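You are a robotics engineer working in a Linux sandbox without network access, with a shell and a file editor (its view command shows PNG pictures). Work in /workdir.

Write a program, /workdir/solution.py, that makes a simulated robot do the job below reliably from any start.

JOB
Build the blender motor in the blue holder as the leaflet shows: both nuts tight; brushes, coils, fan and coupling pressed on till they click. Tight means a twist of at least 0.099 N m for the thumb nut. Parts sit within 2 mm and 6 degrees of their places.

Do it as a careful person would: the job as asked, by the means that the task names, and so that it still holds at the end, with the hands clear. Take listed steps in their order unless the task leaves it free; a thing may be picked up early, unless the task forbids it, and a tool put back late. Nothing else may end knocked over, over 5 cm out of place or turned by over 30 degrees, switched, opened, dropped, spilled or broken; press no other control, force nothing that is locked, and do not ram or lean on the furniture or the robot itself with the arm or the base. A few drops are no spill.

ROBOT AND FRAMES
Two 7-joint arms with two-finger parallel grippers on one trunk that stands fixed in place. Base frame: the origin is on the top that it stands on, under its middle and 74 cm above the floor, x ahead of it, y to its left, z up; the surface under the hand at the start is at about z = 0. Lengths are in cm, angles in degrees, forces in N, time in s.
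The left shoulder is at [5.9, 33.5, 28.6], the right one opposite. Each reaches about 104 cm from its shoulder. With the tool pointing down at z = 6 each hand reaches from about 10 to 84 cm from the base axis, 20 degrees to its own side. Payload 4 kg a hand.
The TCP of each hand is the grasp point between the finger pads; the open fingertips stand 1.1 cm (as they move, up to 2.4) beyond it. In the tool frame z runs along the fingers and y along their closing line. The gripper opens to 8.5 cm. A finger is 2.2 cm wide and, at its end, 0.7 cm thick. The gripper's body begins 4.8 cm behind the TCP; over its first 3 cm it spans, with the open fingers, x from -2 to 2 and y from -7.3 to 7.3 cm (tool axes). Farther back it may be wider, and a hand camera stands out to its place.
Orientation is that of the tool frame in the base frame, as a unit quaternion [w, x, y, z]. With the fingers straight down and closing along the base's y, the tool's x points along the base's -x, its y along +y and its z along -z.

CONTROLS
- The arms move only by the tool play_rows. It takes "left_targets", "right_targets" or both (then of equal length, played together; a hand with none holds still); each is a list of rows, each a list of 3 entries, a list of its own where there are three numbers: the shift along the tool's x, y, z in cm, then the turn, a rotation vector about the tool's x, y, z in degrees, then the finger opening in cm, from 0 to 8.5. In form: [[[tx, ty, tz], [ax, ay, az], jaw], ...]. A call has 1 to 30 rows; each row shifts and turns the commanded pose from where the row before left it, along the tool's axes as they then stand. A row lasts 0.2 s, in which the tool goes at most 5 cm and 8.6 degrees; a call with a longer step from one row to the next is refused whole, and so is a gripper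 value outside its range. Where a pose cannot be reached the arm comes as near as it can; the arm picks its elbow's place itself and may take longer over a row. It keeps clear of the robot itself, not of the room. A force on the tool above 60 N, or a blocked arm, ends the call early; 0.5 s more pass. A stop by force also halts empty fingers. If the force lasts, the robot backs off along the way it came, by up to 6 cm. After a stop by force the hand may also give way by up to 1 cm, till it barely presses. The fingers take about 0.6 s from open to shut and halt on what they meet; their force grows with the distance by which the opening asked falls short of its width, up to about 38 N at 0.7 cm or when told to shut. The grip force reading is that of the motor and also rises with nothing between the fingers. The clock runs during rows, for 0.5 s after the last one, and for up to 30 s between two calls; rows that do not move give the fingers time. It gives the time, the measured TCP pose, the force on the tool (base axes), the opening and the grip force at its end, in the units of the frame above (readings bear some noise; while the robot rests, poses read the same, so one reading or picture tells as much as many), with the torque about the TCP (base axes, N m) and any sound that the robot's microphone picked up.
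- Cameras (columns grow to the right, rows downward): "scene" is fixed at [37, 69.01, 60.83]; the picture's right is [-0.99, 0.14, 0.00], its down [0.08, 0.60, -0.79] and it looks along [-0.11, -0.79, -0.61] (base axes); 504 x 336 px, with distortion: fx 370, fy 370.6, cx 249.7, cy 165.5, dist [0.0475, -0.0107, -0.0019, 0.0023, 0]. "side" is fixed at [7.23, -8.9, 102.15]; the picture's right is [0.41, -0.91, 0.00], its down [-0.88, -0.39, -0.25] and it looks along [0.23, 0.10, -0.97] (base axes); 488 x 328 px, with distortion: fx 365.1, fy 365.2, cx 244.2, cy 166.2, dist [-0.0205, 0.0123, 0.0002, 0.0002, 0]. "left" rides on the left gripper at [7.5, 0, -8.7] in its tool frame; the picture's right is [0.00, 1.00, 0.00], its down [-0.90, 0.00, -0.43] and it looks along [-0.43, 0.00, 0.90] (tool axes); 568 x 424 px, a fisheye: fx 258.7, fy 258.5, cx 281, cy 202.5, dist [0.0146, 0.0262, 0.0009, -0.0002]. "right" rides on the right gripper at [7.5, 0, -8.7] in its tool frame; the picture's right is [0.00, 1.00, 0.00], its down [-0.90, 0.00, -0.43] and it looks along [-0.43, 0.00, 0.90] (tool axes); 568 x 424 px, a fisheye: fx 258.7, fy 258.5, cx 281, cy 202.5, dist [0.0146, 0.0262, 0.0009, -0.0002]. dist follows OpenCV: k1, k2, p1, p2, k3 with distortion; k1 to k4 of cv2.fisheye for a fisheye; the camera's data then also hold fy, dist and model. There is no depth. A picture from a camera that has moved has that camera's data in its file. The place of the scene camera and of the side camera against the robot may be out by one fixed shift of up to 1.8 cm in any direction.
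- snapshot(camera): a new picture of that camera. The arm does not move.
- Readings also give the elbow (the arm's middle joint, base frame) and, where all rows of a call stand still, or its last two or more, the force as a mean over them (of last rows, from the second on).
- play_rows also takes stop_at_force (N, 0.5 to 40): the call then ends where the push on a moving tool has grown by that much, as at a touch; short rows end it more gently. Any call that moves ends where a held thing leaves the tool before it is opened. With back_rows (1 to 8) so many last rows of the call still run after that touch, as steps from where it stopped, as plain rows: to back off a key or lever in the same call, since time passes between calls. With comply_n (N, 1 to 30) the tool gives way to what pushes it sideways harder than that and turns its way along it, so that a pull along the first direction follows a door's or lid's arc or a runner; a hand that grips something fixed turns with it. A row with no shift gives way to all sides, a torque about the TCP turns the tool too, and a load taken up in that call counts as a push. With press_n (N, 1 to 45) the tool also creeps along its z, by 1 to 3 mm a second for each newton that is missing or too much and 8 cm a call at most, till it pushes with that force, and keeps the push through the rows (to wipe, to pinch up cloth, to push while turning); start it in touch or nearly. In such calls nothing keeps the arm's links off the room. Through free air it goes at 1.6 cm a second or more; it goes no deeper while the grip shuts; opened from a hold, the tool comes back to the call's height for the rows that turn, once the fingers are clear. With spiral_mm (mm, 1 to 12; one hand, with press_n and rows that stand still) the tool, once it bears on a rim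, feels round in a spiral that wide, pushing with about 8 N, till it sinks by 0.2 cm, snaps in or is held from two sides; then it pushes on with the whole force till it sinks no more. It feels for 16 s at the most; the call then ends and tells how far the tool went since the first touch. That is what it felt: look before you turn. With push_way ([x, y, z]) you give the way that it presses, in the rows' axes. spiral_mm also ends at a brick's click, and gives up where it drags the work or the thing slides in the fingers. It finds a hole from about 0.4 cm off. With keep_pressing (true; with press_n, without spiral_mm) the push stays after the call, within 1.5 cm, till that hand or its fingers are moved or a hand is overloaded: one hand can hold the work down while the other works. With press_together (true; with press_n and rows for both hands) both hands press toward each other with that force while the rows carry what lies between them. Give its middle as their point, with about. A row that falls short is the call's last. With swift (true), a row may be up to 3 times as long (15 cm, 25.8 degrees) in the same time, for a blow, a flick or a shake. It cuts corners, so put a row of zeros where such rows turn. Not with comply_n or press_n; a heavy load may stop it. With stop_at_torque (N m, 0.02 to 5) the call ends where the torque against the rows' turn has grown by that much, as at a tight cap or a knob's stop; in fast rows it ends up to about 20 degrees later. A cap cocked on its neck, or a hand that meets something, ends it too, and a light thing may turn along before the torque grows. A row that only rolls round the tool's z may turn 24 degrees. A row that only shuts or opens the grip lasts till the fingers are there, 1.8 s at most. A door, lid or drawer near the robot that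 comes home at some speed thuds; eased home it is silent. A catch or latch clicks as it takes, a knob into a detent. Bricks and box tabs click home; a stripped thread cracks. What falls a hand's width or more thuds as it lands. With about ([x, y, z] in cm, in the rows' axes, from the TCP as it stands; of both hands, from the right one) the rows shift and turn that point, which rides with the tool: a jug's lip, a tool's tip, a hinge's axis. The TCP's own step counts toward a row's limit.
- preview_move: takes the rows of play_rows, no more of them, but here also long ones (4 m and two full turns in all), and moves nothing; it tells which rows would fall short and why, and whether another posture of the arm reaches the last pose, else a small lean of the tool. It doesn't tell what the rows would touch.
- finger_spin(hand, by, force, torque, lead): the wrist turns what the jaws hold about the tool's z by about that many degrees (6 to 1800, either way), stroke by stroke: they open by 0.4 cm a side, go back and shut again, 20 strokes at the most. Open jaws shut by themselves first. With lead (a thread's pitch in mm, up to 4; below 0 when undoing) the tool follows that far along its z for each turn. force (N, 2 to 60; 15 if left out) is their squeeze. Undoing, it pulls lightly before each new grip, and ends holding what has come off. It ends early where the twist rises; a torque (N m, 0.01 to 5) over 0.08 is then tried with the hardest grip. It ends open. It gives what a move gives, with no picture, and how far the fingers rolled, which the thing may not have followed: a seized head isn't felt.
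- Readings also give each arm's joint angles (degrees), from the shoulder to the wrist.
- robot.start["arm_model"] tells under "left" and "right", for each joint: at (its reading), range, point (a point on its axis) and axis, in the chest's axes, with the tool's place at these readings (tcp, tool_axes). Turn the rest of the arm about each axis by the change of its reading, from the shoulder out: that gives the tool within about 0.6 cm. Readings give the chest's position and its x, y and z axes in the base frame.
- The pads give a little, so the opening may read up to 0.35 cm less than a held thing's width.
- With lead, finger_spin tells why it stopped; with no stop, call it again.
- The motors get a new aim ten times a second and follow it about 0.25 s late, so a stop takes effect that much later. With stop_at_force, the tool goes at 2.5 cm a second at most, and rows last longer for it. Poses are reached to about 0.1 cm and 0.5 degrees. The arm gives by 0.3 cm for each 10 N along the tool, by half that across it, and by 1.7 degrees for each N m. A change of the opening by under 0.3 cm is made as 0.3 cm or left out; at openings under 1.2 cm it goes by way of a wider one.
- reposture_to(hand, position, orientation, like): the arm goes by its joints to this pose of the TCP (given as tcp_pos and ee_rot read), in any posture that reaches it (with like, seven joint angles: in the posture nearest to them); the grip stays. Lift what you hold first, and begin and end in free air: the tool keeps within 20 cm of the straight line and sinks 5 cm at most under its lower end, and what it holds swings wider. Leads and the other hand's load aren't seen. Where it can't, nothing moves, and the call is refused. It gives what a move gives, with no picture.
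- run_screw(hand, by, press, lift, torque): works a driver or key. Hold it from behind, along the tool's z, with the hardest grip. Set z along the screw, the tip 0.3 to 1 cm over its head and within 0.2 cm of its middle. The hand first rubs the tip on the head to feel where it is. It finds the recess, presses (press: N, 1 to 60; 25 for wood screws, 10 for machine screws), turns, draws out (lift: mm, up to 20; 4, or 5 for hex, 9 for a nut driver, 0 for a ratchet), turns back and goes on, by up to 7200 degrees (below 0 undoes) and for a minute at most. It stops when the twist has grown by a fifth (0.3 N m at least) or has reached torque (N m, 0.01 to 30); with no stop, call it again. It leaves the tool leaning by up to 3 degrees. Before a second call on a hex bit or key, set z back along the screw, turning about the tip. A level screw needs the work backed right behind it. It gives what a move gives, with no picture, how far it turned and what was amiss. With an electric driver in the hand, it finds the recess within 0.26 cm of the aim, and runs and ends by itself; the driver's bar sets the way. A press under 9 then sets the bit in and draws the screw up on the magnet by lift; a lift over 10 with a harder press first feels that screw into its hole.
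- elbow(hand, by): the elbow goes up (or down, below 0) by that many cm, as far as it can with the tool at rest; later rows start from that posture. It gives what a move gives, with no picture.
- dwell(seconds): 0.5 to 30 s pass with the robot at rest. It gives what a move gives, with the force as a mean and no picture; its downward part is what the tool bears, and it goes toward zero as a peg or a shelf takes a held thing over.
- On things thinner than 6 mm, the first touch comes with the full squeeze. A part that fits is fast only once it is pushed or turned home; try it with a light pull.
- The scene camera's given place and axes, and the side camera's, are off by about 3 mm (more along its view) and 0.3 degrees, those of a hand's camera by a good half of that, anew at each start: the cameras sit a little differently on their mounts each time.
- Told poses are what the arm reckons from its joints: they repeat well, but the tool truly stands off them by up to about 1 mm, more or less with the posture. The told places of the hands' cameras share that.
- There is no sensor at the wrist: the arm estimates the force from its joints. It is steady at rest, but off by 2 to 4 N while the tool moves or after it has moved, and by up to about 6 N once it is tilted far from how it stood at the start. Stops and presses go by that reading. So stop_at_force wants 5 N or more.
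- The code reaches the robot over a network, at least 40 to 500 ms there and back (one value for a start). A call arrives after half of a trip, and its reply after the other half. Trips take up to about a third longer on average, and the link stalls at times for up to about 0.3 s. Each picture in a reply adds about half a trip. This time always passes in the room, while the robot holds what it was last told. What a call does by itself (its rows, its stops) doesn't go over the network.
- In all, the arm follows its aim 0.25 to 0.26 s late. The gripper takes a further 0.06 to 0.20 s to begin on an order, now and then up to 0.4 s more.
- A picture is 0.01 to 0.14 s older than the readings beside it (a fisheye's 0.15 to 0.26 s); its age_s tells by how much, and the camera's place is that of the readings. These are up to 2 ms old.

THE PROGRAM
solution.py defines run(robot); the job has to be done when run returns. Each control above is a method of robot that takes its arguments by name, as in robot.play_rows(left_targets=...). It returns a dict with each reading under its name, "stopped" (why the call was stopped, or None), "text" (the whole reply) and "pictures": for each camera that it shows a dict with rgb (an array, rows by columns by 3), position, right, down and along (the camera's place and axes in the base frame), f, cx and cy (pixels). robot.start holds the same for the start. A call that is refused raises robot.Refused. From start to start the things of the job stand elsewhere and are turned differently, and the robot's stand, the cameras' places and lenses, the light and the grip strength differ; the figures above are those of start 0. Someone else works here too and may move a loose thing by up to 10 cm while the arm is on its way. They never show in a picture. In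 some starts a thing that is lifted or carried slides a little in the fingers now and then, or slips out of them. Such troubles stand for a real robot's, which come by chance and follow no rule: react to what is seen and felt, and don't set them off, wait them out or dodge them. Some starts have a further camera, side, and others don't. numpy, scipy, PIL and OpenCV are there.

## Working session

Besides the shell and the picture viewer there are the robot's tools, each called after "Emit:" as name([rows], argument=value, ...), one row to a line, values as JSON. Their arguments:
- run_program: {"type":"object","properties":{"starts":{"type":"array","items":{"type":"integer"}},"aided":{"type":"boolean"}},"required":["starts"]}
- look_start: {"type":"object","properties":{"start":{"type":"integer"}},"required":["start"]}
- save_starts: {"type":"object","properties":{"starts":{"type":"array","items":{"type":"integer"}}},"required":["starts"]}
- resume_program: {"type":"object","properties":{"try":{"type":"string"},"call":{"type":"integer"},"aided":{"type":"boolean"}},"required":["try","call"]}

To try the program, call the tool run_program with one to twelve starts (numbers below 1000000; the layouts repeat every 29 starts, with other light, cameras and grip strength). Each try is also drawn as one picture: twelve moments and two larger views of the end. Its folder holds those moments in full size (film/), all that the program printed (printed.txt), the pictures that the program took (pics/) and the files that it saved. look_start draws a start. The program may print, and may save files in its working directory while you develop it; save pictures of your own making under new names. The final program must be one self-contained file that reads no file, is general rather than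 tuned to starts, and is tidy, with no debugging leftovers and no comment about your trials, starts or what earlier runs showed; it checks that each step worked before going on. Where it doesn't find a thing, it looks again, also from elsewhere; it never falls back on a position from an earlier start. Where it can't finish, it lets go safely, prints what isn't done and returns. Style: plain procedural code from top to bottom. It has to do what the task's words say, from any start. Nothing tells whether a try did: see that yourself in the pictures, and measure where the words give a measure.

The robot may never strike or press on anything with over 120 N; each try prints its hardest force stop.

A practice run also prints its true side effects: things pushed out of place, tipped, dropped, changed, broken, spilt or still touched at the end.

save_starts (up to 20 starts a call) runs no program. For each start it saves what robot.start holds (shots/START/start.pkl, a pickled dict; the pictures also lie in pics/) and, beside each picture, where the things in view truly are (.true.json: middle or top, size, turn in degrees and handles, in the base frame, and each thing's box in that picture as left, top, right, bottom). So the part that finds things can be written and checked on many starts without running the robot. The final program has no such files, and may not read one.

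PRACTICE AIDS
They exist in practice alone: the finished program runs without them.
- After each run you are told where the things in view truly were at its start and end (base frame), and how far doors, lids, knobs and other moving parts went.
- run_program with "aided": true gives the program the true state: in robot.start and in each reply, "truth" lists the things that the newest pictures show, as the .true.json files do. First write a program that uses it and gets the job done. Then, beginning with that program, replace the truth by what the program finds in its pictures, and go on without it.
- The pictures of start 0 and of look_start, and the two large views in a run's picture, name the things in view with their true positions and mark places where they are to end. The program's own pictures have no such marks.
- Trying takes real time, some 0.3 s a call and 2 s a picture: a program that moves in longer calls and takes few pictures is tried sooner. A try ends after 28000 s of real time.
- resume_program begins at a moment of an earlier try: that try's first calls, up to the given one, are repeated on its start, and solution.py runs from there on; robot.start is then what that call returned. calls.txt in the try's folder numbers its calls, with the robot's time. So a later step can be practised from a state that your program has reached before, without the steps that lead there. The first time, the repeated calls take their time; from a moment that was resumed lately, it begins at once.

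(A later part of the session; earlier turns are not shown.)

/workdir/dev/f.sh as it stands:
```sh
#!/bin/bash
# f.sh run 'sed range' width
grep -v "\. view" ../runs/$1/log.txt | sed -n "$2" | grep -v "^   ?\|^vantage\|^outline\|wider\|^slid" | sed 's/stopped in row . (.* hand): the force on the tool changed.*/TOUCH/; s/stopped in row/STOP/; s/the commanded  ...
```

```bash
cd /workdir/dev; ./f.sh 034_start196 '/^DROP nut/,$p' | awk '/^plan nut.*to.*47\., 5\., 9/{n++} n==3' | grep -v "^fit \(holder\|brush\|coil\|stator\|rotor\|fan\|bridge\|white\|stand\)\| repo " | sed -n '8,26p' | cut -c1-150; head -c 600 ../runs/034_start196/calls.txt; grep -n "^1457" ../runs/034_start196/calls.txt | cut -c1-200; ./f.sh 034_start196 '/ 144[5-9] t/,/ 1457 t/p' | grep "repo\|^1457" | tail -2;  ./f.sh 034_start196 '/ 1458 t/,/ 1490 t/p' | grep "repo\|^1470\|^plan\|saf" | cut -c1-110
```

```text
fit nut [469, 470] [66.21 24.99 -0.] moved [0.12 -0.22 -0.] [-0. -0. -0.01] q 0.538
fit nut [469, 470] [58.66 8.88 1.4] moved [-0. 0.32 -0.] [-0. -0. 0.08] q 0.666
2378 play l 2 [66.24 24.98 5.6] F [1. 0. 0.] w 2.08 0.1 
2379 play l 3 {'saf': 7} [66.25 24.99 2.64] F [1. -2. 2.] w 2.08 0.0 
fit nut [469, 470, 471] [66.2 24.97 -0.] moved [-0.01 -0.02 0.] [-0. -0. 0.02] q 0.49
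2381 play l 2 [66.27 24.99 2.54] F [1. -2. 1.] w 1.4 37.0 
2382 play l 3 [66.22 25.01 4.1] F [1. -1. -1.] w 1.4 36.7 
2383 play l 5 [66.22 25.04 20.1] F [1. -2. -2.] w 1.4 36.6 
2387 play l 2 [47.42 4.95 16.5] F [0. -1. -1.] w 1.4 37.0 
2388 play l 3 [47.38 4.95 13.77] F [2. -1. 0.] w 1.4 36.3 
2389 play l 3 [46.4 8.84 13.73] F [1. -1. -1.] w 1.4 36.6 
2391 play l 3 [47.37 4.91 13.72] F [0. 1. -1.] w 1.4 36.5 
grip nut 473 moved [0. 0. 0.] q 0.551 | wide [0.05 -0.01 -0.12] [-0. 2.66 -0.] q 0.512 | true [-0.07 -0.04 -0.02] 180
2393 play l 2 {'saf': 6} [47.21 4.94 12.82] F [1. -1. 0.] w 1.4 36.4 
2394 play l 3 {'saf': 5} [47.23 4.92 12.09] F [1. -2. 1.] w 1.4 36.4 
truth thumb nut off [0.11 -0.03 0.05] tilt 180 yaw 75.0 z [9.6, 11.0] | host [2.7 0. 5.6] tilt 7 [2.2, 7.2]
left [0.03 -0.05 0.05] mouth 0.8 0 0
truth thumb nut off [0.11 -0.03 0.05] tilt 180 yaw 75.0 z [9.6, 11.0] | host [2.7 0. 5.6] tilt 7 [2.2, 7.2]
2395 play l 2 [47.22 4.93 12.06] F [1. -2. -1.] w 2.08 0.0 
1 1.6 s play_rows
2 3.5 s play_rows
3 4.8 s play_rows
4 8.4 s reposture_to
5 11.9 s reposture_to
6 15.4 s reposture_to
7 18.3 s reposture_to
8 21.1 s reposture_to
9 24.6 s reposture_to
10 28.1 s reposture_to
11 31.5 s reposture_to
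12 35.0 s reposture_to
13 38.5 s reposture_to
14 38.9 s snapshot
15 41.6 s reposture_to
16 43.9 s reposture_to
17 44.4 s snapshot
18 47.4 s reposture_to
19 50.1 s reposture_to
20 50.5 s snapshot
21 53.2 s reposture_to
22 53.6 s snapshot
23 55.1 s play_rows
24 57.9 s reposture_to
25 60.5 s reposture_to
26 63.0 s reposture_to
27 65.8 s reposture_to
28 68.5 s reposture_1457:1457 2996.9 s play_rows
1450 repo r 0 [75.02 -2.7 9.] F [-1. 2. 2.] w 6.48 0.0 [28 70 5 27 3 74 -43] 
1457 play r 3 {'saf': 7} [76.33 -2.98 3.38] F [-1. -0. 2.] w 6.48 0.0 the right upper arm leant on something, up to 22 N
plan bridge ('right', [2.4, 0. , -12. , 0. , 1. , 0.9]), 'to', [45., 5., 7.]), [0., -0., 1.]))
1460 repo r 0 [75.54 -2.86 6.91] F [-1. 1. 2.] w 6.48 0.1 [27 71 2 28 6 72 2] 
1461 repo r 0 [75.43 -2.74 7.62] F [0. 0. 1.] w 6.48 0.1 [27 71 -1 27 9 73 46] 
1462 repo r 0 [75.25 -2.74 8.29] F [-1. 1. 1.] w 6.48 0.1 [26 70 -4 28 12 74 91] 
1463 repo r 0 [75.09 -2.71 9.09] F [-1. 0. 1.] w 6.48 0.1 [25 69 -7 28 15 74 134] 
1470 play r 3 {'saf': 7} [76.28 -3.09 3.23] F [-1. 0. 2.] w 6.48 0.0 the right upper arm leant on something, u
plan bridge ('left', [4.07, 0. , 22. , 0. , 1. , 0.9]), 'to', [45., 5., 7.]), [-0., 0., 1.]))
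1474 repo r 0 [73.01 -13.96 25.47] F [-0. 1. 2.] w 6.48 0.1 [19 52 -1 35 9 84 91] 
1475 repo r 0 [64.63 -24.72 39.34] F [0. 1. 2.] w 6.48 0.2 [14 33 7 46 2 91 47] 
1476 repo r 0 [51.86 -33. 49.49] F [-0. 1. 1.] w 6.48 0.0 [8 15 14 55 -4 100 3] 
1477 repo r 0 [42.26 -60.87 49.51] F [-1. 1. 2.] w 6.48 0.0 [-32 15 9 55 -3 100 2] 
1478 repo r 0 [17.87 -77.26 49.49] F [-1. 1. 2.] w 6.48 0.1 [-74 15 2 55 -1 100 1] 
1479 repo l 0 [42.23 60.86 49.51] F [2. 0. -1.] w 6.48 0.0 [-36 15 2 55 -1 100 1] 
1480 repo l 0 [51.82 32.95 49.52] F [2. -1. -1.] w 6.48 0.0 [0 15 -1 55 0 100 0] 
1481 repo l 0 [69.57 17.63 31.29] F [2. -2. -0.] w 6.48 0.0 [15 37 2 54 1 73 -7] 
1482 repo l 0 [73.87 -2.49 8.66] F [1. -1. 0.] w 6.48 0.0 [32 60 5 54 2 45 -15] 
1489 play l 3 {'saf': 7} [76.1 -2.85 3.09] F [2. -1. 2.] w 6.48 0.1 
1494 repo l 0 [69.3 -0.71 18.08] F [0. -2. 0.] w 5.6 36.5 [27 56 -2 42 2 72 26] 
1495 repo l 0 [61.6 1.1 17.51] F [2. -0. 0.] w 5.6 36.4 [24 52 -9 50 2 78 65] 
1496 repo l 0 [53.55 2.82 18.23] F [1. -1. -0.] w 5.6 36.7 [21 49 -15 58 2 84 104] 
1497 repo l 0 [45.48 4.96 20.06] F [2. -2. -1.] w 5.6 36.3 [19 45 -21 66 2 89 144] 
1506 play l 2 {'saf': 6} [45.41 5.01 12.87] F [1. 1. 1.] w 5.6 36.4 
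1507 play l 8 {'saf': 5} [45.43 5. 9.86] F [3. 2. 2.] w 5.6 36.7 
plan bearing ('right', [4.18, 0. , 0. , 0. , 0.36, 0.9]), 'to', [45., 5., 9.]), [-0., -0., 1.]))
1517 repo l 0 [53.76 13.62 25.33] F [0. -2. -1.] w 6.4 0.0 [10 39 -17 63 4 88 96] 
1518 repo l 0 [55.34 23.62 37.67] F [2. -0. -1.] w 6.4 0.0 [2 27 -12 59 3 94 48] 
1519 repo l 0 [51.81 33.02 49.53] F [2. -1. -1.] w 6.4 0.0 [-6 15 -8 55 2 100 -2] 
1520 repo l 0 [42.39 61.06 49.46] F [3. -1. -1.] w 6.4 0.0 [-38 15 0 55 0 100 0] 
1521 repo l 0 [17.82 77.34 49.5] F [3. -1. -1.] w 6.4 0.0 [-74 15 2 55 -1 100 1] 
1522 repo r 0 [42.3 -60.91 49.46] F [-1. -0. 2.] w 2.96 0.1 [-37 15 1 55 0 100 0] 
1523 repo r 0 [51.8 -32.95 49.5] F [1. -0. 0.] w 2.96 0.1 [-1 15 -2 55 0 100 0] 
1524 repo r 0 [48.58 -9.52 27.65] F [-0. 1. 2.] w 2.96 0.1 [25 22 -6 84 5 68 4] 
1525 repo r 0 [25.51 1.19 9.14] F [1. 0. 2.] w 2.96 0.1 [51 30 -12 114 10 37 6] 
1532 play r 3 {'saf': 7} [25.4 1.17 3.17] F [0. 1. 2.] w 2.96 0.1 
1537 repo r 0 [44.94 4.88 17.93] F [-1. 1. 2.] w 2.2 37.2 [40 38 -8 76 5 66 -3] 
1540 repo r 0 [36.53 10.5 13.98] F [-1. 2. 1.] w 8.53 0.1 [50 39 -8 82 6 59 1] 
1545 repo r 0 [39.73 -3.95 20.01] F [0. 1. 1.] w 8.53 0.1 [33 25 -11 96 5 60 14] 
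1550 repo r 0 [53.9 0.58 19.98] F [-1. 1. 1.] w 8.53 0.0 [31 43 -8 63 5 74 22] 
1555 repo r 0 [30.83 8.84 20.21] F [-0. 1. 1.] w 8.53 0.0 [53 30 -10 87 6 63 26] 
1558 repo r 0 [44.93 -6.64 22.96] F [-0. 1. 1.] w 8.53 0.1 [27 26 -11 88 5 66 51] 
1561 repo r 0 [53.88 1.84 22.62] F [0. 1. 2.] w 8.53 0.2 [32 43 -8 58 5 79 51] 
1562 repo r 0 [58.86 8.86 20.15] F [0. 1. 2.] w 8.53 0.1 [37 59 -7 29 6 92 50] 
1565 repo r 0 [51.81 -32.97 49.52] F [1. 1. 1.] w 8.53 0.0 [8 15 13 55 -4 100 3] 
1566 repo r 0 [42.14 -60.81 49.43] F [0. 2. 3.] w 8.53 0.0 [-32 15 9 55 -3 100 2] 
1567 repo r 0 [17.87 -77.22 49.45] F [-2. 1. 2.] w 8.53 0.1 [-74 15 3 55 -1 100 1] 
1568 repo l 0 [42.31 60.87 49.49] F [2. -1. 0.] w 8.53 0.1 [-39 15 -2 55 1 100 0] 
1569 repo l 0 [51.84 33.02 49.56] F [2. 0. -1.] w 8.53 0.1 [-1 15 -1 55 0 100 0] 
1570 repo l 0 [59.1 23.69 36.42] F [1. 0. -1.] w 8.53 0.1 [8 27 -4 61 3 86 38] 
1571 repo l 0 [60.45 12.7 21.73] F [1. -0. -0.] w 8.53 0.0 [18 39 -6 68 5 70 76] 
1572 repo l 0 [55.55 2.55 6.7] F [-0. -1. 0.] w 8.53 0.1 [27 51 -9 74 8 55 112] 
1575 repo l 0 [58.88 13.17 8.25] F [0. -0. 0.] w 8.53 0.1 [16 47 -8 78 7 55 124] 
1578 repo l 0 [48.06 15.44 6.76] F [3. -1. 0.] w 8.53 0.1 [18 38 -7 103 7 39 122] 
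1581 repo l 0 [55.3 20.16 19.85] F [2. -0. -2.] w 8.53 0.1 [9 30 -9 87 6 60 80] 
1582 repo l 0 [56.69 26.68 34.83] F [1. -1. -1.] w 8.53 0.0 [1 23 -10 71 5 80 39] 
1583 repo l 0 [51.86 32.96 49.53] F [2. -1. -2.] w 8.53 0.0 [-7 15 -11 55 3 100 -2] 
1584 repo l 0 [42.33 60.99 49.41] F [3. -2. -1.] w 8.53 0.0 [-41 15 -5 55 1 100 -1] 
1585 repo l 0 [17.84 77.19 49.46] F [3. -1. -1.] w 8.53 0.0 [-74 15 3 55 -1 100 1] 
1586 repo r 0 [42.21 -60.91 49.45] F [-1. 0. 2.] w 8.53 0.0 [-37 15 1 55 0 100 0] 
1587 repo r 0 [51.78 -33.04 49.54] F [0. 0. 1.] w 8.53 0.1 [-2 15 -2 55 0 100 0] 
1588 repo r 0 [54.79 -7.15 32.77] F [0. 1. 2.] w 8.53 0.1 [26 30 -4 62 3 82 -30] 
1589 repo r 0 [37.95 15.76 13.95] F [0. 0. 1.] w 8.53 0.1 [54 45 -6 70 5 65 -60] 
1593 repo r 0 [29.71 8.29 8.3] F [1. 2. 1.] w 8.53 0.1 [55 38 -7 98 6 44 -65] 
1596 repo r 0 [37.98 0.72 6.81] F [0. 1. 2.] w 8.53 0.1 [42 39 -7 101 7 41 -52] 
1599 repo r 0 [40.78 -0.46 6.74] F [-0. 2. 2.] w 8.53 0.0 [38 40 -8 98 7 42 -12] 
1600 repo r 0 [43.15 -1.93 6.77] F [-1. 1. 1.] w 8.53 0.0 [35 40 -7 97 7 43 29] 
1601 repo r 0 [45.48 -3.52 6.72] F [-1. 2. 2.] w 8.53 0.1 [32 41 -7 95 7 44 70] 
1602 repo r 0 [47.81 -5.29 6.79] F [-0. 1. 1.] w 8.53 0.1 [27 42 -10 93 9 46 109] 
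1605 repo r 0 [58.65 -2.97 8.23] F [-1. 2. 2.] w 8.53 0.1 [25 53 -9 67 8 62 115] 
1608 repo r 0 [55.34 7.62 6.84] F [0. 1. 1.] w 8.53 0.1 [36 58 -7 57 7 65 107] 
1612 repo r 0 [48.63 9.3 20.3] F [1. 2. 1.] w 8.53 0.1 [41 45 -8 59 6 77 62] 
1613 repo r 0 [41.45 9.47 20.36] F [0. 2. 1.] w 8.53 0.0 [46 38 -8 72 5 70 16] 
1614 repo r 0 [34.4 8.11 20.07] F [0. 1. 0.] w 8.53 0.1 [50 31 -8 85 5 64 -29] 
1618 repo r 0 [30.96 -2.54 8.34] F [-0. 2. 1.] w 8.53 0.1 [44 31 -9 114 8 36 -28] 
1621 repo r 0 [41.9 -4.92 6.78] F [-0. 1. 2.] w 8.53 0.2 [32 38 -8 103 8 40 -15] 
1624 repo r 0 [44.04 -4.13 7.14] F [-1. 0. 1.] w 8.53 0.0 [32 40 -9 98 8 43 26] 
1625 repo r 0 [45.94 -3.5 7.54] F [-1. 1. 2.] w 8.53 0.0 [32 41 -6 94 6 46 69] 
1626 repo r 0 [47.77 -2.93 8.1] F [0. 0. 2.] w 8.53 0.1 [30 42 -9 90 8 48 107] 
1629 repo r 0 [58.67 -0.53 9.59] F [-0. 2. 1.] w 8.53 0.1 [28 53 -8 62 7 65 114] 
1632 repo r 0 [55.28 10.09 8.1] F [0. 2. 1.] w 8.53 0.0 [38 59 -8 52 8 69 105] 
1636 repo r 0 [48.54 11.69 14.16] F [-0. 1. 2.] w 8.53 0.0 [42 50 -9 60 8 70 59] 
1637 repo r 0 [41.44 11.67 14.11] F [0. 2. 2.] w 8.53 0.1 [47 44 -8 73 6 63 14] 
1638 repo r 0 [34.35 10.19 14.03] F [2. 2. 2.] w 8.53 0.1 [52 37 -7 86 5 57 -31] 
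1642 repo r 0 [30.95 -0.43 9.59] F [1. 1. 2.] w 8.53 0.2 [46 31 -9 111 7 39 -29] 
1645 repo r 0 [41.85 -2.82 8.05] F [0. 2. 2.] w 8.53 0.1 [34 38 -9 100 8 43 -17] 
1649 repo r 0 [54.97 -16.77 28.45] F [0. 2. 1.] w 8.53 0.1 [20 26 1 77 2 72 -7] 
1650 repo r 0 [51.76 -32.99 49.53] F [1. 1. 2.] w 8.53 0.1 [6 15 9 55 -3 100 2] 
1651 repo r 0 [42.21 -60.89 49.55] F [-0. 2. 2.] w 8.53 0.2 [-34 15 6 55 -2 100 2] 
1652 repo r 0 [17.79 -77.23 49.5] F [0. 1. 2.] w 8.53 0.0 [-74 15 2 55 -1 100 1] 
1653 repo l 0 [42.21 60.9 49.47] F [2. -1. -0.] w 8.53 0.1 [-37 15 1 55 0 100 1] 
1654 repo l 0 [51.74 32.96 49.51] F [2. 0. -1.] w 8.53 0.0 [-1 15 -1 55 1 100 0] 
1655 repo l 0 [44. 24.35 39.8] F [2. -0. -0.] w 8.53 0.0 [-25 20 -47 73 5 97 -23] 
1656 repo l 0 [31.44 20.04 37.68] F [-0. -1. -0.] w 8.53 0.0 [-50 22 -92 91 9 94 -44] 
1657 repo l 0 [19.98 22.04 35.99] F [1. -2. -1.] w 8.53 0.0 [-78 26 -142 111 16 90 -67] 
1659 repo l 0 [29.14 18.04 36.25] F [0. -0. -0.] w 8.53 0.1 [-51 23 -109 99 19 89 -59] 
1660 repo l 0 [36.08 14.03 35.98] F [1. 0. 0.] w 8.53 0.1 [-26 23 -83 89 22 88 -57] 
1662 repo l 0 [45.83 16.8 34.16] F [0. 0. 0.] w 8.53 0.1 [-7 25 -43 76 13 89 -36] 
1663 repo l 0 [53.98 21.99 36.] F [1. -1. -1.] w 8.53 0.0 [8 25 -9 64 4 90 -16] 
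1665 repo l 0 [69.96 14.02 35.92] F [2. -2. 0.] w 8.53 0.2 [24 33 7 57 5 67 -20] 
1668 repo l 0 [51.77 32.99 49.5] F [2. -2. 0.] w 8.53 0.0 [-7 15 -10 55 3 100 -2] 
1669 repo l 0 [42.42 60.98 49.44] F [2. 0. -0.] w 8.53 0.0 [-41 15 -5 55 1 100 -1] 
1670 repo l 0 [17.88 77.21 49.44] F [2. -0. -1.] w 8.53 0.1 [-74 15 2 55 -1 100 1] 
1671 repo r 0 [42.32 -60.92 49.51] F [-1. -1. 3.] w 8.53 0.0 [-37 15 1 55 0 100 0] 
1672 repo r 0 [51.82 -32.98 49.47] F [-0. 1. 2.] w 8.53 0.1 [0 15 -1 55 0 100 0] 
1673 repo r 0 [43.96 -24.27 39.78] F [1. 1. 1.] w 8.53 0.0 [-25 20 -46 73 5 97 -22] 
1674 repo r 0 [31.41 -20.05 37.72] F [2. 2. 0.] w 8.53 0.1 [-50 22 -92 91 9 94 -43] 
1675 repo r 0 [20. -22.03 35.98] F [0. 1. 2.] w 8.53 0.0 [-77 26 -142 111 16 90 -67] 
1677 repo r 0 [29.11 -17.91 36.23] F [-0. 1. 1.] w 8.53 0.1 [-51 23 -109 99 19 89 -59] 
1678 repo r 0 [36.03 -14. 35.97] F [-1. 1. 1.] w 8.53 0.0 [-26 23 -83 89 22 88 -57] 
1680 repo r 0 [45.87 -16.73 34.18] F [1. 2. -0.] w 8.53 0.0 [-8 25 -44 76 13 89 -36] 
1681 repo r 0 [53.99 -22.02 36.04] F [0. 1. 2.] w 8.53 0.1 [8 26 -9 64 4 91 -16] 
1683 repo r 0 [69.98 -13.98 35.99] F [0. 0. 1.] w 8.53 0.0 [24 33 7 57 4 67 -19] 
1686 repo r 0 [51.76 -33.07 49.48] F [-0. -0. 1.] w 8.53 0.1 [6 15 10 56 -3 100 2] 
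1687 repo r 0 [42.1 -60.89 49.48] F [1. 2. 2.] w 8.53 0.1 [-34 15 6 55 -2 100 2] 
1688 repo r 0 [17.82 -77.26 49.49] F [-0. 1. 2.] w 8.53 0.0 [-74 15 2 55 -1 100 1] 
1689 repo l 0 [42.21 60.89 49.51] F [-0. 2. 1.] w 8.53 0.2 [-38 15 0 55 0 100 0] 
1690 repo l 0 [51.76 33.02 49.5] F [1. -1. -0.] w 8.53 0.0 [-1 15 -1 55 0 100 0] 
1691 repo l 0 [51.46 11.13 34.79] F [0. -1. -0.] w 8.53 0.1 [21 23 -11 70 8 82 34] 
1692 repo l 0 [35.66 -7.31 20.26] F [2. -2. 0.] w 8.53 0.0 [46 31 -16 87 14 62 70] 
1693 repo l 0 [9.68 -12.04 7.97] F [2. -1. 0.] w 8.53 0.1 [68 39 -26 103 24 44 103] 
1696 repo l 0 [20.59 -9.58 9.48] F [1. -2. -1.] w 8.53 0.1 [54 37 -26 102 22 45 120] 
1699 repo l 0 [17.19 1. 8.04] F [1. -0. -0.] w 8.53 0.1 [47 30 -32 124 29 33 110] 
1703 repo l 0 [7.55 -11.05 44.02] F [2. 0. -1.] w 8.53 0.1 [61 25 -49 58 19 104 137] 
1708 repo l 0 [18.16 -14.47 43.98] F [3. -1. 0.] w 8.53 0.1 [64 28 -26 47 12 107 157] 
1712 repo l 0 [20.55 -3.55 6.75] F [1. -0. -2.] w 8.53 0.0 [49 36 -27 115 26 36 147] 
1715 repo l 0 [41.73 1.43 18.49] F [1. -2. -1.] w 8.53 0.1 [30 30 -23 94 20 57 96] 
1716 repo l 0 [53.01 16.4 33.71] F [1. -1. 0.] w 8.53 0.0 [12 22 -16 74 11 79 48] 
1717 repo l 0 [51.82 33.03 49.55] F [1. -1. -0.] w 8.53 0.0 [-7 16 -11 54 4 100 -2] 
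1718 repo l 0 [42.37 61.12 49.45] F [3. -2. -1.] w 8.53 0.1 [-41 16 -6 54 2 100 -1] 
1719 repo l 0 [17.84 77.24 49.45] F [4. -2. -1.] w 8.53 0.1 [-74 15 3 55 -1 100 1] 
1720 repo r 0 [42.27 -60.83 49.54] F [-1. 1. 1.] w 8.53 0.1 [-37 15 1 55 0 100 0] 
1721 repo r 0 [51.79 -32.91 49.49] F [1. 0. 2.] w 8.53 0.1 [0 15 0 55 0 100 0] 
1722 repo r 0 [56.5 2.73 6.86] F [0. 1. 2.] w 8.53 0.1 [32 55 -7 64 7 61 -9] 
1725 repo r 0 [53.18 -7.96 8.32] F [-0. 2. 1.] w 8.53 0.0 [23 44 -8 85 7 51 -3] 
1728 repo r 0 [64.08 -10.3 6.74] F [-0. 2. 1.] w 8.53 0.2 [18 56 -6 62 6 62 5] 
1731 repo r 0 [51.8 -33.05 49.54] F [0. 1. 1.] w 8.53 0.1 [6 15 10 55 -3 100 3] 
1732 repo r 0 [42.2 -60.98 49.57] F [-1. 1. 3.] w 8.53 0.1 [-33 15 7 55 -3 100 2] 
1733 repo r 0 [17.84 -77.28 49.5] F [-0. 1. 2.] w 8.53 0.1 [-74 15 2 55 -1 100 1] 
1734 repo l 0 [42.33 60.91 49.55] F [3. 0. -0.] w 8.53 0.1 [-38 15 0 55 0 100 0] 
1735 repo l 0 [51.84 32.9 49.5] F [3. -1. -1.] w 8.53 0.1 [-1 15 -2 55 1 100 0] 
1736 repo l 0 [46.72 36.72 40.24] F [2. 0. 1.] w 8.53 0.0 [26 18 39 72 -2 97 36] 
1737 repo l 0 [38.13 39.57 36.93] F [1. -1. -1.] w 8.53 0.1 [52 18 73 88 -2 94 68] 
1738 repo l 0 [28.44 40.14 36.34] F [3. 2. 0.] w 8.53 0.0 [83 24 121 103 -7 92 108] 
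1739 repo l 0 [20.04 38.03 34.02] F [2. -2. -1.] w 8.53 0.0 [104 30 159 118 -10 90 148] 
1741 repo l 0 [20.1 38.49 30.28] F [0. 0. 1.] w 8.53 0.0 [86 26 120 118 -2 88 138] 
1742 repo l 0 [21.92 37.2 25.73] F [-0. 4. 0.] w 8.53 0.0 [60 26 71 117 2 86 131] 
1743 repo l 0 [23.52 33.71 21.47] F [1. 3. 0.] w 8.53 0.1 [32 26 22 115 7 85 122] 
1744 repo l 0 [24.89 27.47 19.63] F [2. 2. -1.] w 8.53 0.0 [11 26 -22 113 12 83 114] 
1745 repo l 0 [25.57 19.54 22.42] F [2. -1. -2.] w 8.53 0.1 [-10 26 -64 111 18 80 106] 
1746 repo l 0 [24.04 12.03 29.98] F [1. 0. -1.] w 8.53 0.1 [-29 24 -104 109 24 78 99] 
1748 repo l 0 [44.04 33.99 32.] F [1. -2. -1.] w 8.53 0.1 [-50 22 -69 91 21 81 70] 
1750 repo l 0 [47.23 19.6 29.59] F [1. -1. -1.] w 8.53 0.0 [-9 25 -39 83 13 80 104] 
1751 repo l 0 [44.07 3.95 29.98] F [2. -0. -3.] w 8.53 0.0 [31 25 -10 77 4 79 139] 
1753 repo l 0 [55.96 14.8 30.66] F [2. -2. 1.] w 8.53 0.1 [14 26 -9 73 5 74 111] 
1754 repo l 0 [64.04 29.97 31.95] F [2. -1. 1.] w 8.53 0.0 [-2 27 -10 70 6 68 83] 
1756 repo l 0 [68.15 23.34 30.92] F [2. -0. -1.] w 8.53 0.2 [9 31 -4 67 8 64 45] 
< truncated lines 205-664 >
... 0 100 0] 
2736 repo l 0 [59.88 18.21 41.03] F [2. -2. 0.] w 8.53 0.1 [12 33 -9 42 7 100 28] 
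2737 repo l 0 [61.08 1.39 29.58] F [0. -1. -1.] w 8.53 0.0 [26 52 -16 29 13 100 56] 
2740 repo l 0 [56.37 10.43 31.85] F [1. -1. -1.] w 8.53 0.0 [8 39 -33 54 16 92 54] 
2741 repo l 0 [47.09 16.93 32.4] F [2. -0. -1.] w 8.53 0.0 [-11 26 -51 80 20 83 51] 
2744 repo l 0 [33.14 1.45 29.64] F [2. -1. -0.] w 8.53 0.1 [11 25 -57 89 21 78 20] 
2747 repo l 0 [51.76 33.07 49.52] F [0. -2. -1.] w 8.53 0.0 [-7 15 -11 55 4 100 -2] 
2748 repo l 0 [42.35 60.98 49.46] F [2. -2. -1.] w 8.53 0.0 [-42 15 -6 55 2 100 -1] 
2749 repo l 0 [17.8 77.29 49.5] F [1. -2. -0.] w 8.53 0.0 [-73 15 3 55 -1 100 1] 
2750 repo r 0 [42.34 -60.9 49.53] F [-1. 2. 2.] w 8.53 0.1 [-38 15 1 55 0 100 0] 
2751 repo r 0 [51.85 -32.98 49.55] F [-0. 1. 1.] w 8.53 0.0 [0 15 -1 55 1 100 0] 
2752 repo r 0 [57.78 -23.38 36.19] F [-0. 0. 3.] w 8.53 0.0 [8 25 -4 65 3 84 47] 
2753 repo r 0 [57.34 -12.59 21.93] F [-0. 0. 3.] w 8.53 0.1 [19 35 -5 75 5 67 94] 
2754 repo r 0 [50.85 -3.25 8.07] F [0. 0. 1.] w 8.53 0.0 [28 45 -10 84 9 52 140] 
2757 repo r 0 [59.07 4.25 9.54] F [-1. 1. 2.] w 8.53 0.1 [33 58 -6 53 6 70 142] 
2760 repo r 0 [50.86 11.77 8.17] F [-0. 3. 2.] w 8.53 0.0 [42 56 -6 59 6 66 132] 
plan nut None
plan nut ('left', [3.31, 1. , 90. , 0. , 0.72, 0.9]), 'to', [60., 26., 1.]), [1., 0., 0.]))
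plan nut ('left', [3.31, 1. , 90. , 0. , 0.72, 0.9]), 'to', [60., 26., 1.]), [1., 0., 0.]))
plan nut ('left', [3.31, 1. , 90. , 0. , 0.72, 0.9]), 'to', [60., 26., 1.]), [1., 0., 0.]))
2763 repo r 0 [59.11 -2.86 23.32] F [-1. 2. 1.] w 8.53 0.0 [32 42 2 58 1 77 90] 
2764 repo r 0 [59.28 -18.98 37.5] F [-0. 2. 1.] w 8.53 0.1 [19 29 6 56 -1 89 46] 
2765 repo r 0 [51.79 -32.99 49.57] F [0. 2. -0.] w 8.53 0.0 [8 15 13 55 -4 100 3] 
2766 repo r 0 [42.16 -60.89 49.63] F [-0. 2. 2.] w 8.53 0.0 [-33 15 8 55 -3 100 2] 
2767 repo r 0 [17.84 -77.27 49.48] F [0. 2. 3.] w 8.53 0.0 [-73 15 4 55 -2 100 1] 
2768 repo l 0 [42.33 60.85 49.53] F [0. -0. -0.] w 2.28 0.0 [-37 15 1 55 0 100 0] 
2769 repo l 0 [51.81 32.97 49.5] F [1. -1. 0.] w 2.28 0.0 [-1 15 -1 55 0 100 0] 
2770 repo l 0 [51.36 5.11 13.97] F [2. -0. -0.] w 2.28 0.1 [22 46 -5 71 -8 73 -46] 
2778 play l 3 {'saf': 7} [50.17 4.76 3.79] F [1. -2. 0.] w 2.28 0.0 
2783 repo l 0 [60. 25. 14.04] F [1. -1. -1.] w 1.4 37.0 [5 41 -6 79 4 60 -11] 
2790 play l 2 {'saf': 6} [60.03 25.02 3.12] F [3. -2. -1.] w 1.4 37.4 
2791 play l 2 {'saf': 5} [60.03 25.01 2.99] F [2. -2. 2.] w 1.4 36.7 
plan nut ('left', [12.68, 0. , -30. , 0.45, 0.49, 0.9]), 'to', [45., 19., 0.]), [0., 0., 1.]))
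2800 repo l 0 [59.87 24.62 10.79] F [2. 0. 1.] w 2.24 0.0 [18 51 2 68 13 74 -49] 
2801 repo l 0 [60.21 22.84 10.9] F [2. 2. -1.] w 2.24 0.0 [32 61 11 56 22 87 -87] 
2802 repo l 0 [60.01 17.85 14.03] F [4. 1. -2.] w 2.24 0.1 [44 70 19 46 31 100 -125] 
2810 play l 3 {'saf': 7} [59.99 23.06 2.22] F [4. 2. 0.] w 2.24 0.1 
2815 repo l 0 [54.39 24.78 6.05] F [5. 2. -0.] w 1.28 37.0 [32 64 11 64 20 86 -91] 
2816 repo l 0 [49.62 22.74 5.94] F [2. 2. -0.] w 1.28 36.7 [21 58 2 70 9 84 -53] 
2817 repo l 0 [46.56 18.98 9.] F [-1. 1. 0.] w 1.28 36.5 [11 52 -6 76 -3 82 -15] 
2824 play l 2 {'saf': 6} [46.54 18.97 3.01] F [0. 1. 0.] w 1.28 36.6 
2825 play l 2 {'saf': 5} [46.57 18.97 2.67] F [0. 1. 1.] w 1.28 36.6 
plan nut ('right', [0.57, 0. , 0. , 0. , 0.95, 0.9]), 'to', [47., 5., 9.]), [0., -0., 1.]))
2833 repo l 0 [51.85 33.04 49.55] F [2. -2. -0.] w 2.12 0.2 [-6 15 -10 55 3 100 -2] 
2834 repo l 0 [42.38 61.04 49.49] F [3. -2. -1.] w 2.12 0.1 [-42 16 -6 54 2 100 -1] 
2835 repo l 0 [17.84 77.22 49.53] F [2. -1. -0.] w 2.12 0.0 [-73 15 4 55 -2 100 1] 
2836 repo r 0 [42.27 -60.85 49.56] F [-3. 0. 2.] w 2.24 0.0 [-37 15 1 55 0 100 0] 
2837 repo r 0 [51.84 -32.95 49.53] F [-1. 1. 2.] w 2.24 0.0 [-1 15 -1 55 0 100 0] 
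2838 repo r 0 [59.11 -6.74 31.24] F [-1. 1. 1.] w 2.24 0.1 [25 37 -4 54 4 85 2] 
2839 repo r 0 [45.03 19.01 8.59] F [0. 1. 2.] w 2.24 0.0 [51 58 -6 53 5 69 4] 
2846 play r 3 {'saf': 7} [45.06 18.93 2.62] F [-0. 2. 2.] w 2.24 0.1 
2851 repo r 0 [47.31 4.94 20.02] F [-1. 1. 0.] w 1.4 37.4 [39 39 -7 70 5 71 -31] 
2858 play r 2 {'saf': 6} [47.24 5.04 12.91] F [-1. 1. 2.] w 1.4 36.4 
2859 play r 3 {'saf': 5} [47.35 5.09 12.15] F [1. 2. 1.] w 1.4 37.2 
2868 repo r 0 [51.76 -33.03 49.48] F [-2. 0. 1.] w 2.16 0.0 [5 15 8 55 -2 100 2] 
2869 repo r 0 [42.19 -60.94 49.47] F [-0. 0. 1.] w 2.16 0.0 [-34 15 6 55 -2 100 2] 
2870 repo r 0 [17.87 -77.23 49.58] F [-0. 0. 2.] w 2.16 0.1 [-74 15 2 55 -1 100 1] 
2871 repo l 0 [42.29 60.88 49.49] F [0. 0. 1.] w 2.12 0.0 [-37 15 2 55 -1 100 1] 
2872 repo l 0 [51.79 33. 49.49] F [2. -0. 2.] w 2.12 0.0 [0 15 -1 55 0 100 0] 
2873 repo l 0 [47.17 5.08 18.3] F [2. -1. 0.] w 2.12 0.1 [29 32 -8 87 5 61 -38] 
2881 repo l 0 [51.82 33.04 49.54] F [1. -1. 0.] w 2.12 0.2 [-6 16 -9 54 3 100 -2] 
2882 repo l 0 [42.39 61.07 49.49] F [-0. 0. -1.] w 2.12 0.0 [-39 16 -3 54 1 100 0] 
2883 repo l 0 [17.83 77.26 49.57] F [2. -1. 0.] w 2.12 0.1 [-72 15 5 55 -2 100 2] 
2884 repo r 0 [42.34 -60.87 49.47] F [-1. 1. 2.] w 8.53 0.1 [-37 15 2 55 0 100 1] 
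2885 repo r 0 [51.81 -32.9 49.55] F [-0. -0. 1.] w 8.53 0.1 [-1 15 -1 55 0 100 0] 
2886 repo r 0 [39.98 7.77 16.33] F [0. 1. 1.] w 8.53 0.1 [44 38 -10 81 7 62 5] 
2889 repo r 0 [42.36 -3.15 17.96] F [-1. 0. 0.] w 8.53 0.2 [32 30 -10 93 6 58 16] 
2892 repo r 0 [53.04 0.29 16.38] F [-1. 0. 2.] w 8.53 0.0 [31 43 -8 69 6 68 21] 
2895 repo r 0 [51.77 -33.03 49.52] F [-0. 1. 2.] w 8.53 0.0 [6 15 10 55 -3 100 3] 
2896 repo r 0 [42.21 -60.9 49.49] F [-2. 1. 1.] w 8.53 0.0 [-33 15 8 55 -3 100 2] 
2897 repo r 0 [17.78 -77.22 49.48] F [-1. 1. 2.] w 8.53 0.0 [-74 15 2 55 -1 100 1] 
2898 repo l 0 [42.32 60.89 49.57] F [1. 0. 0.] w 8.48 0.0 [-36 15 2 55 -1 100 1] 
2899 repo l 0 [51.8 32.95 49.46] F [1. 0. -0.] w 8.48 0.1 [0 15 0 55 0 100 0] 
2900 repo l 0 [59.96 18.29 40.85] F [0. 0. -0.] w 8.48 0.1 [12 34 -10 42 8 100 28] 
2901 repo l 0 [61.18 1.44 29.3] F [2. 0. -0.] w 8.48 0.1 [26 52 -16 29 13 100 56] 
2904 repo l 0 [56.43 10.47 31.54] F [2. -0. -1.] w 8.48 0.0 [7 39 -33 55 16 91 54] 
2905 repo l 0 [47.18 16.94 32.07] F [1. -1. -1.] w 8.48 0.0 [-11 26 -50 80 20 83 51] 
2908 repo l 0 [33.13 1.51 29.3] F [2. -1. -2.] w 8.48 0.0 [12 24 -55 89 20 77 21] 
2911 repo l 0 [51.82 33.08 49.55] F [3. -1. -0.] w 8.48 0.1 [-8 15 -12 55 4 100 -2] 
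2912 repo l 0 [42.41 61.12 49.46] F [2. -1. 1.] w 8.48 0.0 [-42 16 -6 54 2 100 -1] 
2913 repo l 0 [17.8 77.27 49.55] F [2. -0. 1.] w 8.48 0.0 [-73 15 4 55 -1 100 1] 
2914 repo r 0 [42.3 -60.92 49.46] F [-0. 1. 3.] w 8.53 0.1 [-37 15 1 55 0 100 0] 
2915 repo r 0 [51.79 -33.01 49.48] F [-1. -0. 1.] w 8.53 0.1 [-1 15 -2 55 0 100 0] 
2916 repo r 0 [55.49 -14.46 27.7] F [-1. 1. 3.] w 8.53 0.2 [18 28 -5 75 4 72 5] 
2917 repo r 0 [41.61 0.34 6.82] F [1. 1. 1.] w 8.53 0.1 [38 41 -8 96 8 44 11] 
2920 repo r 0 [44.02 -10.56 8.38] F [0. 2. 2.] w 8.53 0.0 [24 35 -9 105 8 40 22] 
2923 repo r 0 [54.68 -7.18 6.83] F [-2. 1. 1.] w 8.53 0.0 [24 47 -7 82 7 52 27] 
plan nut None
plan nut ('left', [2.23, 1. , 90. , -0.2 , 0.9 , 0.9]), 'to', [60., 26., 1.]), [1., 0., 0.]))
plan nut ('left', [2.23, 1. , 90. , -0.2 , 0.9 , 0.9]), 'to', [60., 26., 1.]), [1., 0., 0.]))
plan nut ('left', [2.23, 1. , 90. , -0.2 , 0.9 , 0.9]), 'to', [60., 26., 1.]), [1., 0., 0.]))
2926 repo r 0 [51.81 -33.04 49.52] F [-1. 2. 0.] w 8.53 0.0 [6 15 10 55 -3 100 2] 
2927 repo r 0 [42.21 -60.94 49.5] F [-0. 2. 1.] w 8.53 0.1 [-34 15 6 55 -2 100 2] 
2928 repo r 0 [17.8 -77.28 49.5] F [-0. 1. 2.] w 8.53 0.0 [-74 15 2 55 -1 100 1] 
2929 repo l 0 [42.31 60.92 49.6] F [2. -1. 1.] w 2.32 0.1 [-37 15 1 55 0 100 1] 
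2930 repo l 0 [51.84 32.98 49.53] F [2. -2. -1.] w 2.32 0.1 [0 15 0 55 0 100 0] 
2931 repo l 0 [57.71 15.17 29.32] F [3. -2. 0.] w 2.32 0.1 [22 31 -5 69 13 78 37] 
2932 repo l 0 [47.34 -3.69 8.43] F [2. -1. 1.] w 2.32 0.0 [46 46 -8 83 26 54 74] 
2939 play l 3 {'saf': 7} [48.74 -2.63 2.67] F [2. -1. 1.] w 2.32 0.0 
2944 repo l 0 [56.01 10.85 13.67] F [2. 1. -1.] w 1.4 36.3 [23 41 -9 80 16 60 34] 
2945 repo l 0 [59.77 25.04 13.98] F [1. -0. -0.] w 1.4 36.6 [5 40 -5 80 4 60 -12] 
2952 play l 2 {'saf': 6} [59.8 24.98 3.09] F [1. -1. -0.] w 1.4 36.5 
2953 play l 2 {'saf': 5} [59.8 24.96 2.74] F [1. -1. 1.] w 1.4 36.9 
plan nut ('right', [12.71, 0. , -30. , 0.45, 0.49, 0.9]), 'to', [45., 19., 0.]), [0., 0., 1.]))
2961 repo l 0 [51.82 32.99 49.49] F [1. -1. -0.] w 2.24 0.1 [-5 15 -8 55 3 100 -2] 
2962 repo l 0 [42.41 60.98 49.47] F [2. -1. -2.] w 2.24 0.1 [-39 16 -3 54 1 100 -1] 
2963 repo l 0 [17.83 77.29 49.47] F [2. -0. -0.] w 2.24 0.1 [-74 15 2 55 -1 100 1] 
2964 repo r 0 [42.32 -60.91 49.44] F [-2. 0. 2.] w 2.2 0.0 [-37 15 1 55 0 100 0] 
2965 repo r 0 [51.8 -32.97 49.5] F [-0. 0. 2.] w 2.2 0.0 [-2 15 -3 55 1 100 -1] 
2966 repo r 0 [59.45 -10.77 35.14] F [2. 1. -1.] w 2.2 0.0 [5 33 -6 60 -26 83 43] 
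2967 repo r 0 [61.04 7.72 22.7] F [3. 2. -1.] w 2.2 0.1 [13 50 -6 66 -53 65 87] 
2968 repo r 0 [60.17 17.89 5.21] F [2. 2. -1.] w 2.2 0.0 [20 68 -8 72 -81 48 131] 
2975 play r 3 {'saf': 7} [60.19 22.96 2.23] F [2. 1. -1.] w 2.2 0.1 the right upper arm leant on something, up
plan nut ('left', [12.63, 0. , -30. , 0.45, 0.49, 0.9]), 'to', [45., 19., 0.]), [0., 0., 1.]))
2979 repo r 0 [61.49 9.31 23.99] F [2. 3. -2.] w 2.2 0.0 [18 48 0 66 -56 64 86] 
2980 repo r 0 [60.15 -9.89 35.75] F [2. 1. -0.] w 2.2 0.0 [12 31 5 61 -29 82 44] 
2981 repo r 0 [51.81 -33.01 49.56] F [0. 2. 2.] w 2.2 0.1 [7 15 12 55 -4 100 3] 
2982 repo r 0 [42.17 -60.89 49.56] F [-1. 1. 2.] w 2.2 0.0 [-34 15 7 55 -2 100 2] 
2983 repo r 0 [17.83 -77.2 49.48] F [-0. 2. 1.] w 2.2 0.1 [-74 15 2 55 -1 100 1] 
2984 repo l 0 [42.37 60.85 49.46] F [2. -1. 0.] w 2.24 0.1 [-37 15 1 55 0 100 0] 
2985 repo l 0 [51.86 32.97 49.5] F [1. 1. -1.] w 2.24 0.1 [-1 15 0 55 0 100 0] 
2986 repo l 0 [59.05 28.98 34.01] F [1. -0. 1.] w 2.24 0.0 [14 36 6 51 10 99 -44] 
2987 repo l 0 [61.32 23.26 18.61] F [3. 2. 2.] w 2.24 0.0 [29 57 13 48 19 97 -86] 
2988 repo l 0 [60.04 17.74 5.19] F [3. 2. -0.] w 2.24 0.1 [44 78 18 44 30 95 -130] 
2995 play l 3 {'saf': 7} [60.09 23.03 2.21] F [4. 2. 0.] w 2.24 0.0 
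3000 repo l 0 [54.39 24.75 6.01] F [3. 3. 0.] w 1.28 36.7 [32 64 11 64 20 86 -91] 
3001 repo l 0 [49.67 22.83 5.91] F [2. 1. 0.] w 1.28 37.0 [21 57 2 70 9 84 -53] 
3002 repo l 0 [46.56 18.98 9.04] F [-0. 2. -1.] w 1.28 36.7 [10 52 -7 76 -2 82 -15] 
3009 play l 2 {'saf': 6} [46.58 18.99 3.03] F [1. 1. 0.] w 1.28 36.9 
3010 play l 2 {'saf': 5} [46.56 19. 2.7] F [1. 1. -1.] w 1.28 36.5 
plan nut ('right', [0.57, 0. , 0. , 0. , 0.95, 0.9]), 'to', [47., 5., 9.]), [0., -0., 1.]))
3018 repo l 0 [51.8 33.02 49.51] F [2. -0. 1.] w 2.12 0.0 [-6 16 -10 54 3 100 -2] 
3019 repo l 0 [42.36 61.09 49.44] F [2. 0. -0.] w 2.12 0.0 [-39 16 -2 54 1 100 0] 
3020 repo l 0 [17.75 77.26 49.51] F [3. -3. -0.] w 2.12 0.1 [-74 15 2 55 -1 100 1] 
3021 repo r 0 [42.31 -60.9 49.57] F [-2. 0. 1.] w 2.2 0.0 [-37 15 1 55 0 100 0] 
3022 repo r 0 [51.8 -32.92 49.56] F [0. -1. 1.] w 2.2 0.0 [-2 15 -2 55 0 100 -1] 
3023 repo r 0 [59.08 -6.77 31.28] F [-0. 2. 1.] w 2.2 0.0 [24 37 -5 54 3 84 2] 
3024 repo r 0 [44.93 19.04 8.63] F [-1. 1. 1.] w 2.2 0.1 [50 58 -7 53 7 69 4] 
3031 play r 3 {'saf': 7} [45.01 18.94 2.59] F [-1. 1. 3.] w 2.2 0.0 
3036 repo r 0 [47.42 4.99 19.99] F [-0. 2. 1.] w 1.4 36.9 [39 40 -7 70 4 71 -31] 
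3043 play r 2 {'saf': 6} [47.24 5.07 12.93] F [0. 1. 2.] w 1.4 37.2 
3044 play r 3 {'saf': 5} [47.27 5.11 12.23] F [0. 3. 3.] w 1.4 37.0 TOUCH
3051 play r 2 {'saf': 6} [47.17 5.05 12.87] F [-1. 1. 2.] w 1.4 37.0 
3052 play r 3 {'saf': 5} [47.27 5.07 12.2] F [-0. 2. 4.] w 1.4 37.0 
3060 repo r 0 [40.01 7.71 16.52] F [-1. 2. 1.] w 8.53 0.0 [45 37 -9 81 6 62 5] 
3063 repo r 0 [42.41 -3.2 18.03] F [-1. 2. 1.] w 8.53 0.0 [33 29 -9 93 5 58 16] 
3066 repo r 0 [52.99 0.14 16.51] F [-1. 1. 0.] w 8.53 0.0 [31 43 -8 70 6 68 21] 
3069 repo r 0 [51.76 -33.08 49.51] F [0. 2. 1.] w 8.53 0.0 [6 15 10 56 -3 100 2] 
3070 repo r 0 [42.16 -60.92 49.52] F [-1. 1. 1.] w 8.53 0.0 [-34 15 6 55 -2 100 2] 
3071 repo r 0 [17.78 -77.25 49.47] F [-0. 1. 2.] w 8.53 0.1 [-74 15 2 55 -1 100 1] 
3072 repo l 0 [42.3 60.94 49.47] F [1. -0. 0.] w 8.53 0.1 [-37 15 2 55 -1 100 1] 
3073 repo l 0 [51.78 32.99 49.48] F [1. -2. -1.] w 8.48 0.0 [-1 15 -1 55 0 100 0] 
3074 repo l 0 [59.96 18.33 40.97] F [1. -0. 1.] w 8.48 0.0 [12 34 -10 42 8 100 28] 
3075 repo l 0 [61.17 1.53 29.4] F [-1. -2. -1.] w 8.48 0.0 [26 52 -16 29 13 100 56] 
3078 repo l 0 [56.41 10.48 31.69] F [2. -2. -1.] w 8.53 0.0 [8 39 -33 54 16 92 54] 
3079 repo l 0 [47.21 16.94 32.21] F [2. 1. -1.] w 8.48 0.1 [-11 26 -51 80 20 83 51] 
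3082 repo l 0 [33.13 1.53 29.41] F [2. 0. 0.] w 8.53 0.0 [12 24 -55 89 20 77 21] 
3085 repo l 0 [63.58 8.21 6.66] F [-0. -1. -1.] w 8.48 0.0 [20 56 -6 62 6 62 33] 
3089 repo l 0 [52.94 11.66 9.05] F [2. 0. -0.] w 8.53 0.2 [20 41 -7 89 6 50 31] 
3094 repo l 0 [50.62 0.72 19.98] F [0. 1. -1.] w 8.48 0.0 [31 38 -9 73 6 70 20] 
plan nut ('left', [13.51, 0. , -38. , 0.2 , 0.32, 0.9]), 'to', [42., 19., 0.]), [0., 0., 1.]))
3099 repo l 0 [52.76 3.45 11.85] F [0. -1. -0.] w 2.2 0.1 [20 49 -9 69 -8 71 54] 
3100 repo l 0 [56.09 5.48 11.93] F [-2. -0. -1.] w 2.2 0.0 [10 57 -8 60 -24 81 88] 
3101 repo l 0 [60.82 8.92 14.03] F [-3. -0. 0.] w 2.2 0.0 [-1 65 -8 50 -39 91 123] 
3109 play l 3 {'saf': 7} [58.62 4.76 2.36] F [-2. 0. 0.] w 2.2 0.1 
3114 repo l 0 [55.31 8.4 8.42] F [-3. -0. 1.] w 1.28 36.8 [2 63 -9 64 -33 81 88] 
3115 repo l 0 [51.53 12.06 8.33] F [-2. -1. -1.] w 1.28 36.9 [1 59 -8 71 -28 80 50] 
3116 repo l 0 [47.64 15.91 8.47] F [-2. -0. 1.] w 1.28 36.6 [0 54 -7 78 -22 78 11] 
3117 repo l 0 [43.51 19.89 9.02] F [-1. 0. 0.] w 1.28 36.9 [0 50 -6 86 -17 77 -27] 
3124 play l 2 {'saf': 6} [43.47 19.86 3.06] F [-0. 1. 0.] w 1.28 36.5 
3125 play l 2 {'saf': 5} [43.53 19.88 2.67] F [-2. 2. -0.] w 1.28 36.8 
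plan nut ('right', [0.57, 0. , 0. , 0. , 0.95, 0.9]), 'to', [47., 5., 9.]), [0., -0., 1.]))
3133 repo l 0 [51.76 33.04 49.49] F [0. 0. -0.] w 2.08 0.1 [-6 15 -8 55 2 100 -1] 
3134 repo l 0 [42.29 61.01 49.47] F [2. -2. -0.] w 2.08 0.1 [-39 15 -2 55 0 100 0] 
3135 repo l 0 [17.82 77.2 49.46] F [1. 0. -1.] w 2.08 0.1 [-74 15 2 56 -1 100 1] 
3136 repo r 0 [42.4 -60.9 49.5] F [-1. 1. 1.] w 2.2 0.0 [-38 15 -1 55 0 100 0] 
3137 repo r 0 [51.79 -32.94 49.48] F [-0. 0. 2.] w 2.2 0.1 [-1 15 -2 55 1 100 0] 
3138 repo r 0 [57.86 -6.26 30.86] F [-1. 1. 2.] w 2.2 0.0 [25 35 -6 57 4 82 0] 
3139 repo r 0 [41.97 18.88 8.53] F [-0. 2. 1.] w 2.2 0.1 [52 56 -7 59 6 66 2] 
3146 play r 3 {'saf': 7} [41.95 18.89 2.61] F [-1. 0. 1.] w 2.2 0.1 
3151 repo r 0 [47.41 4.99 20.04] F [-2. 1. 1.] w 1.4 37.2 [39 39 -7 70 4 71 -30] 
3158 play r 2 {'saf': 6} [47.18 5.07 12.89] F [-1. 1. 2.] w 1.4 36.4 
3159 play r 3 {'saf': 5} [47.27 5.11 12.22] F [2. 2. 2.] w 1.4 36.7 
3167 repo r 0 [51.8 -32.99 49.52] F [-1. 1. 2.] w 2.08 0.0 [7 15 11 55 -4 100 3] 
3168 repo r 0 [42.15 -60.94 49.46] F [0. 0. 2.] w 2.08 0.1 [-34 15 7 55 -2 100 2] 
3169 repo r 0 [17.77 -77.24 49.53] F [-1. 2. 3.] w 2.08 0.1 [-73 15 4 55 -1 100 1] 
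```

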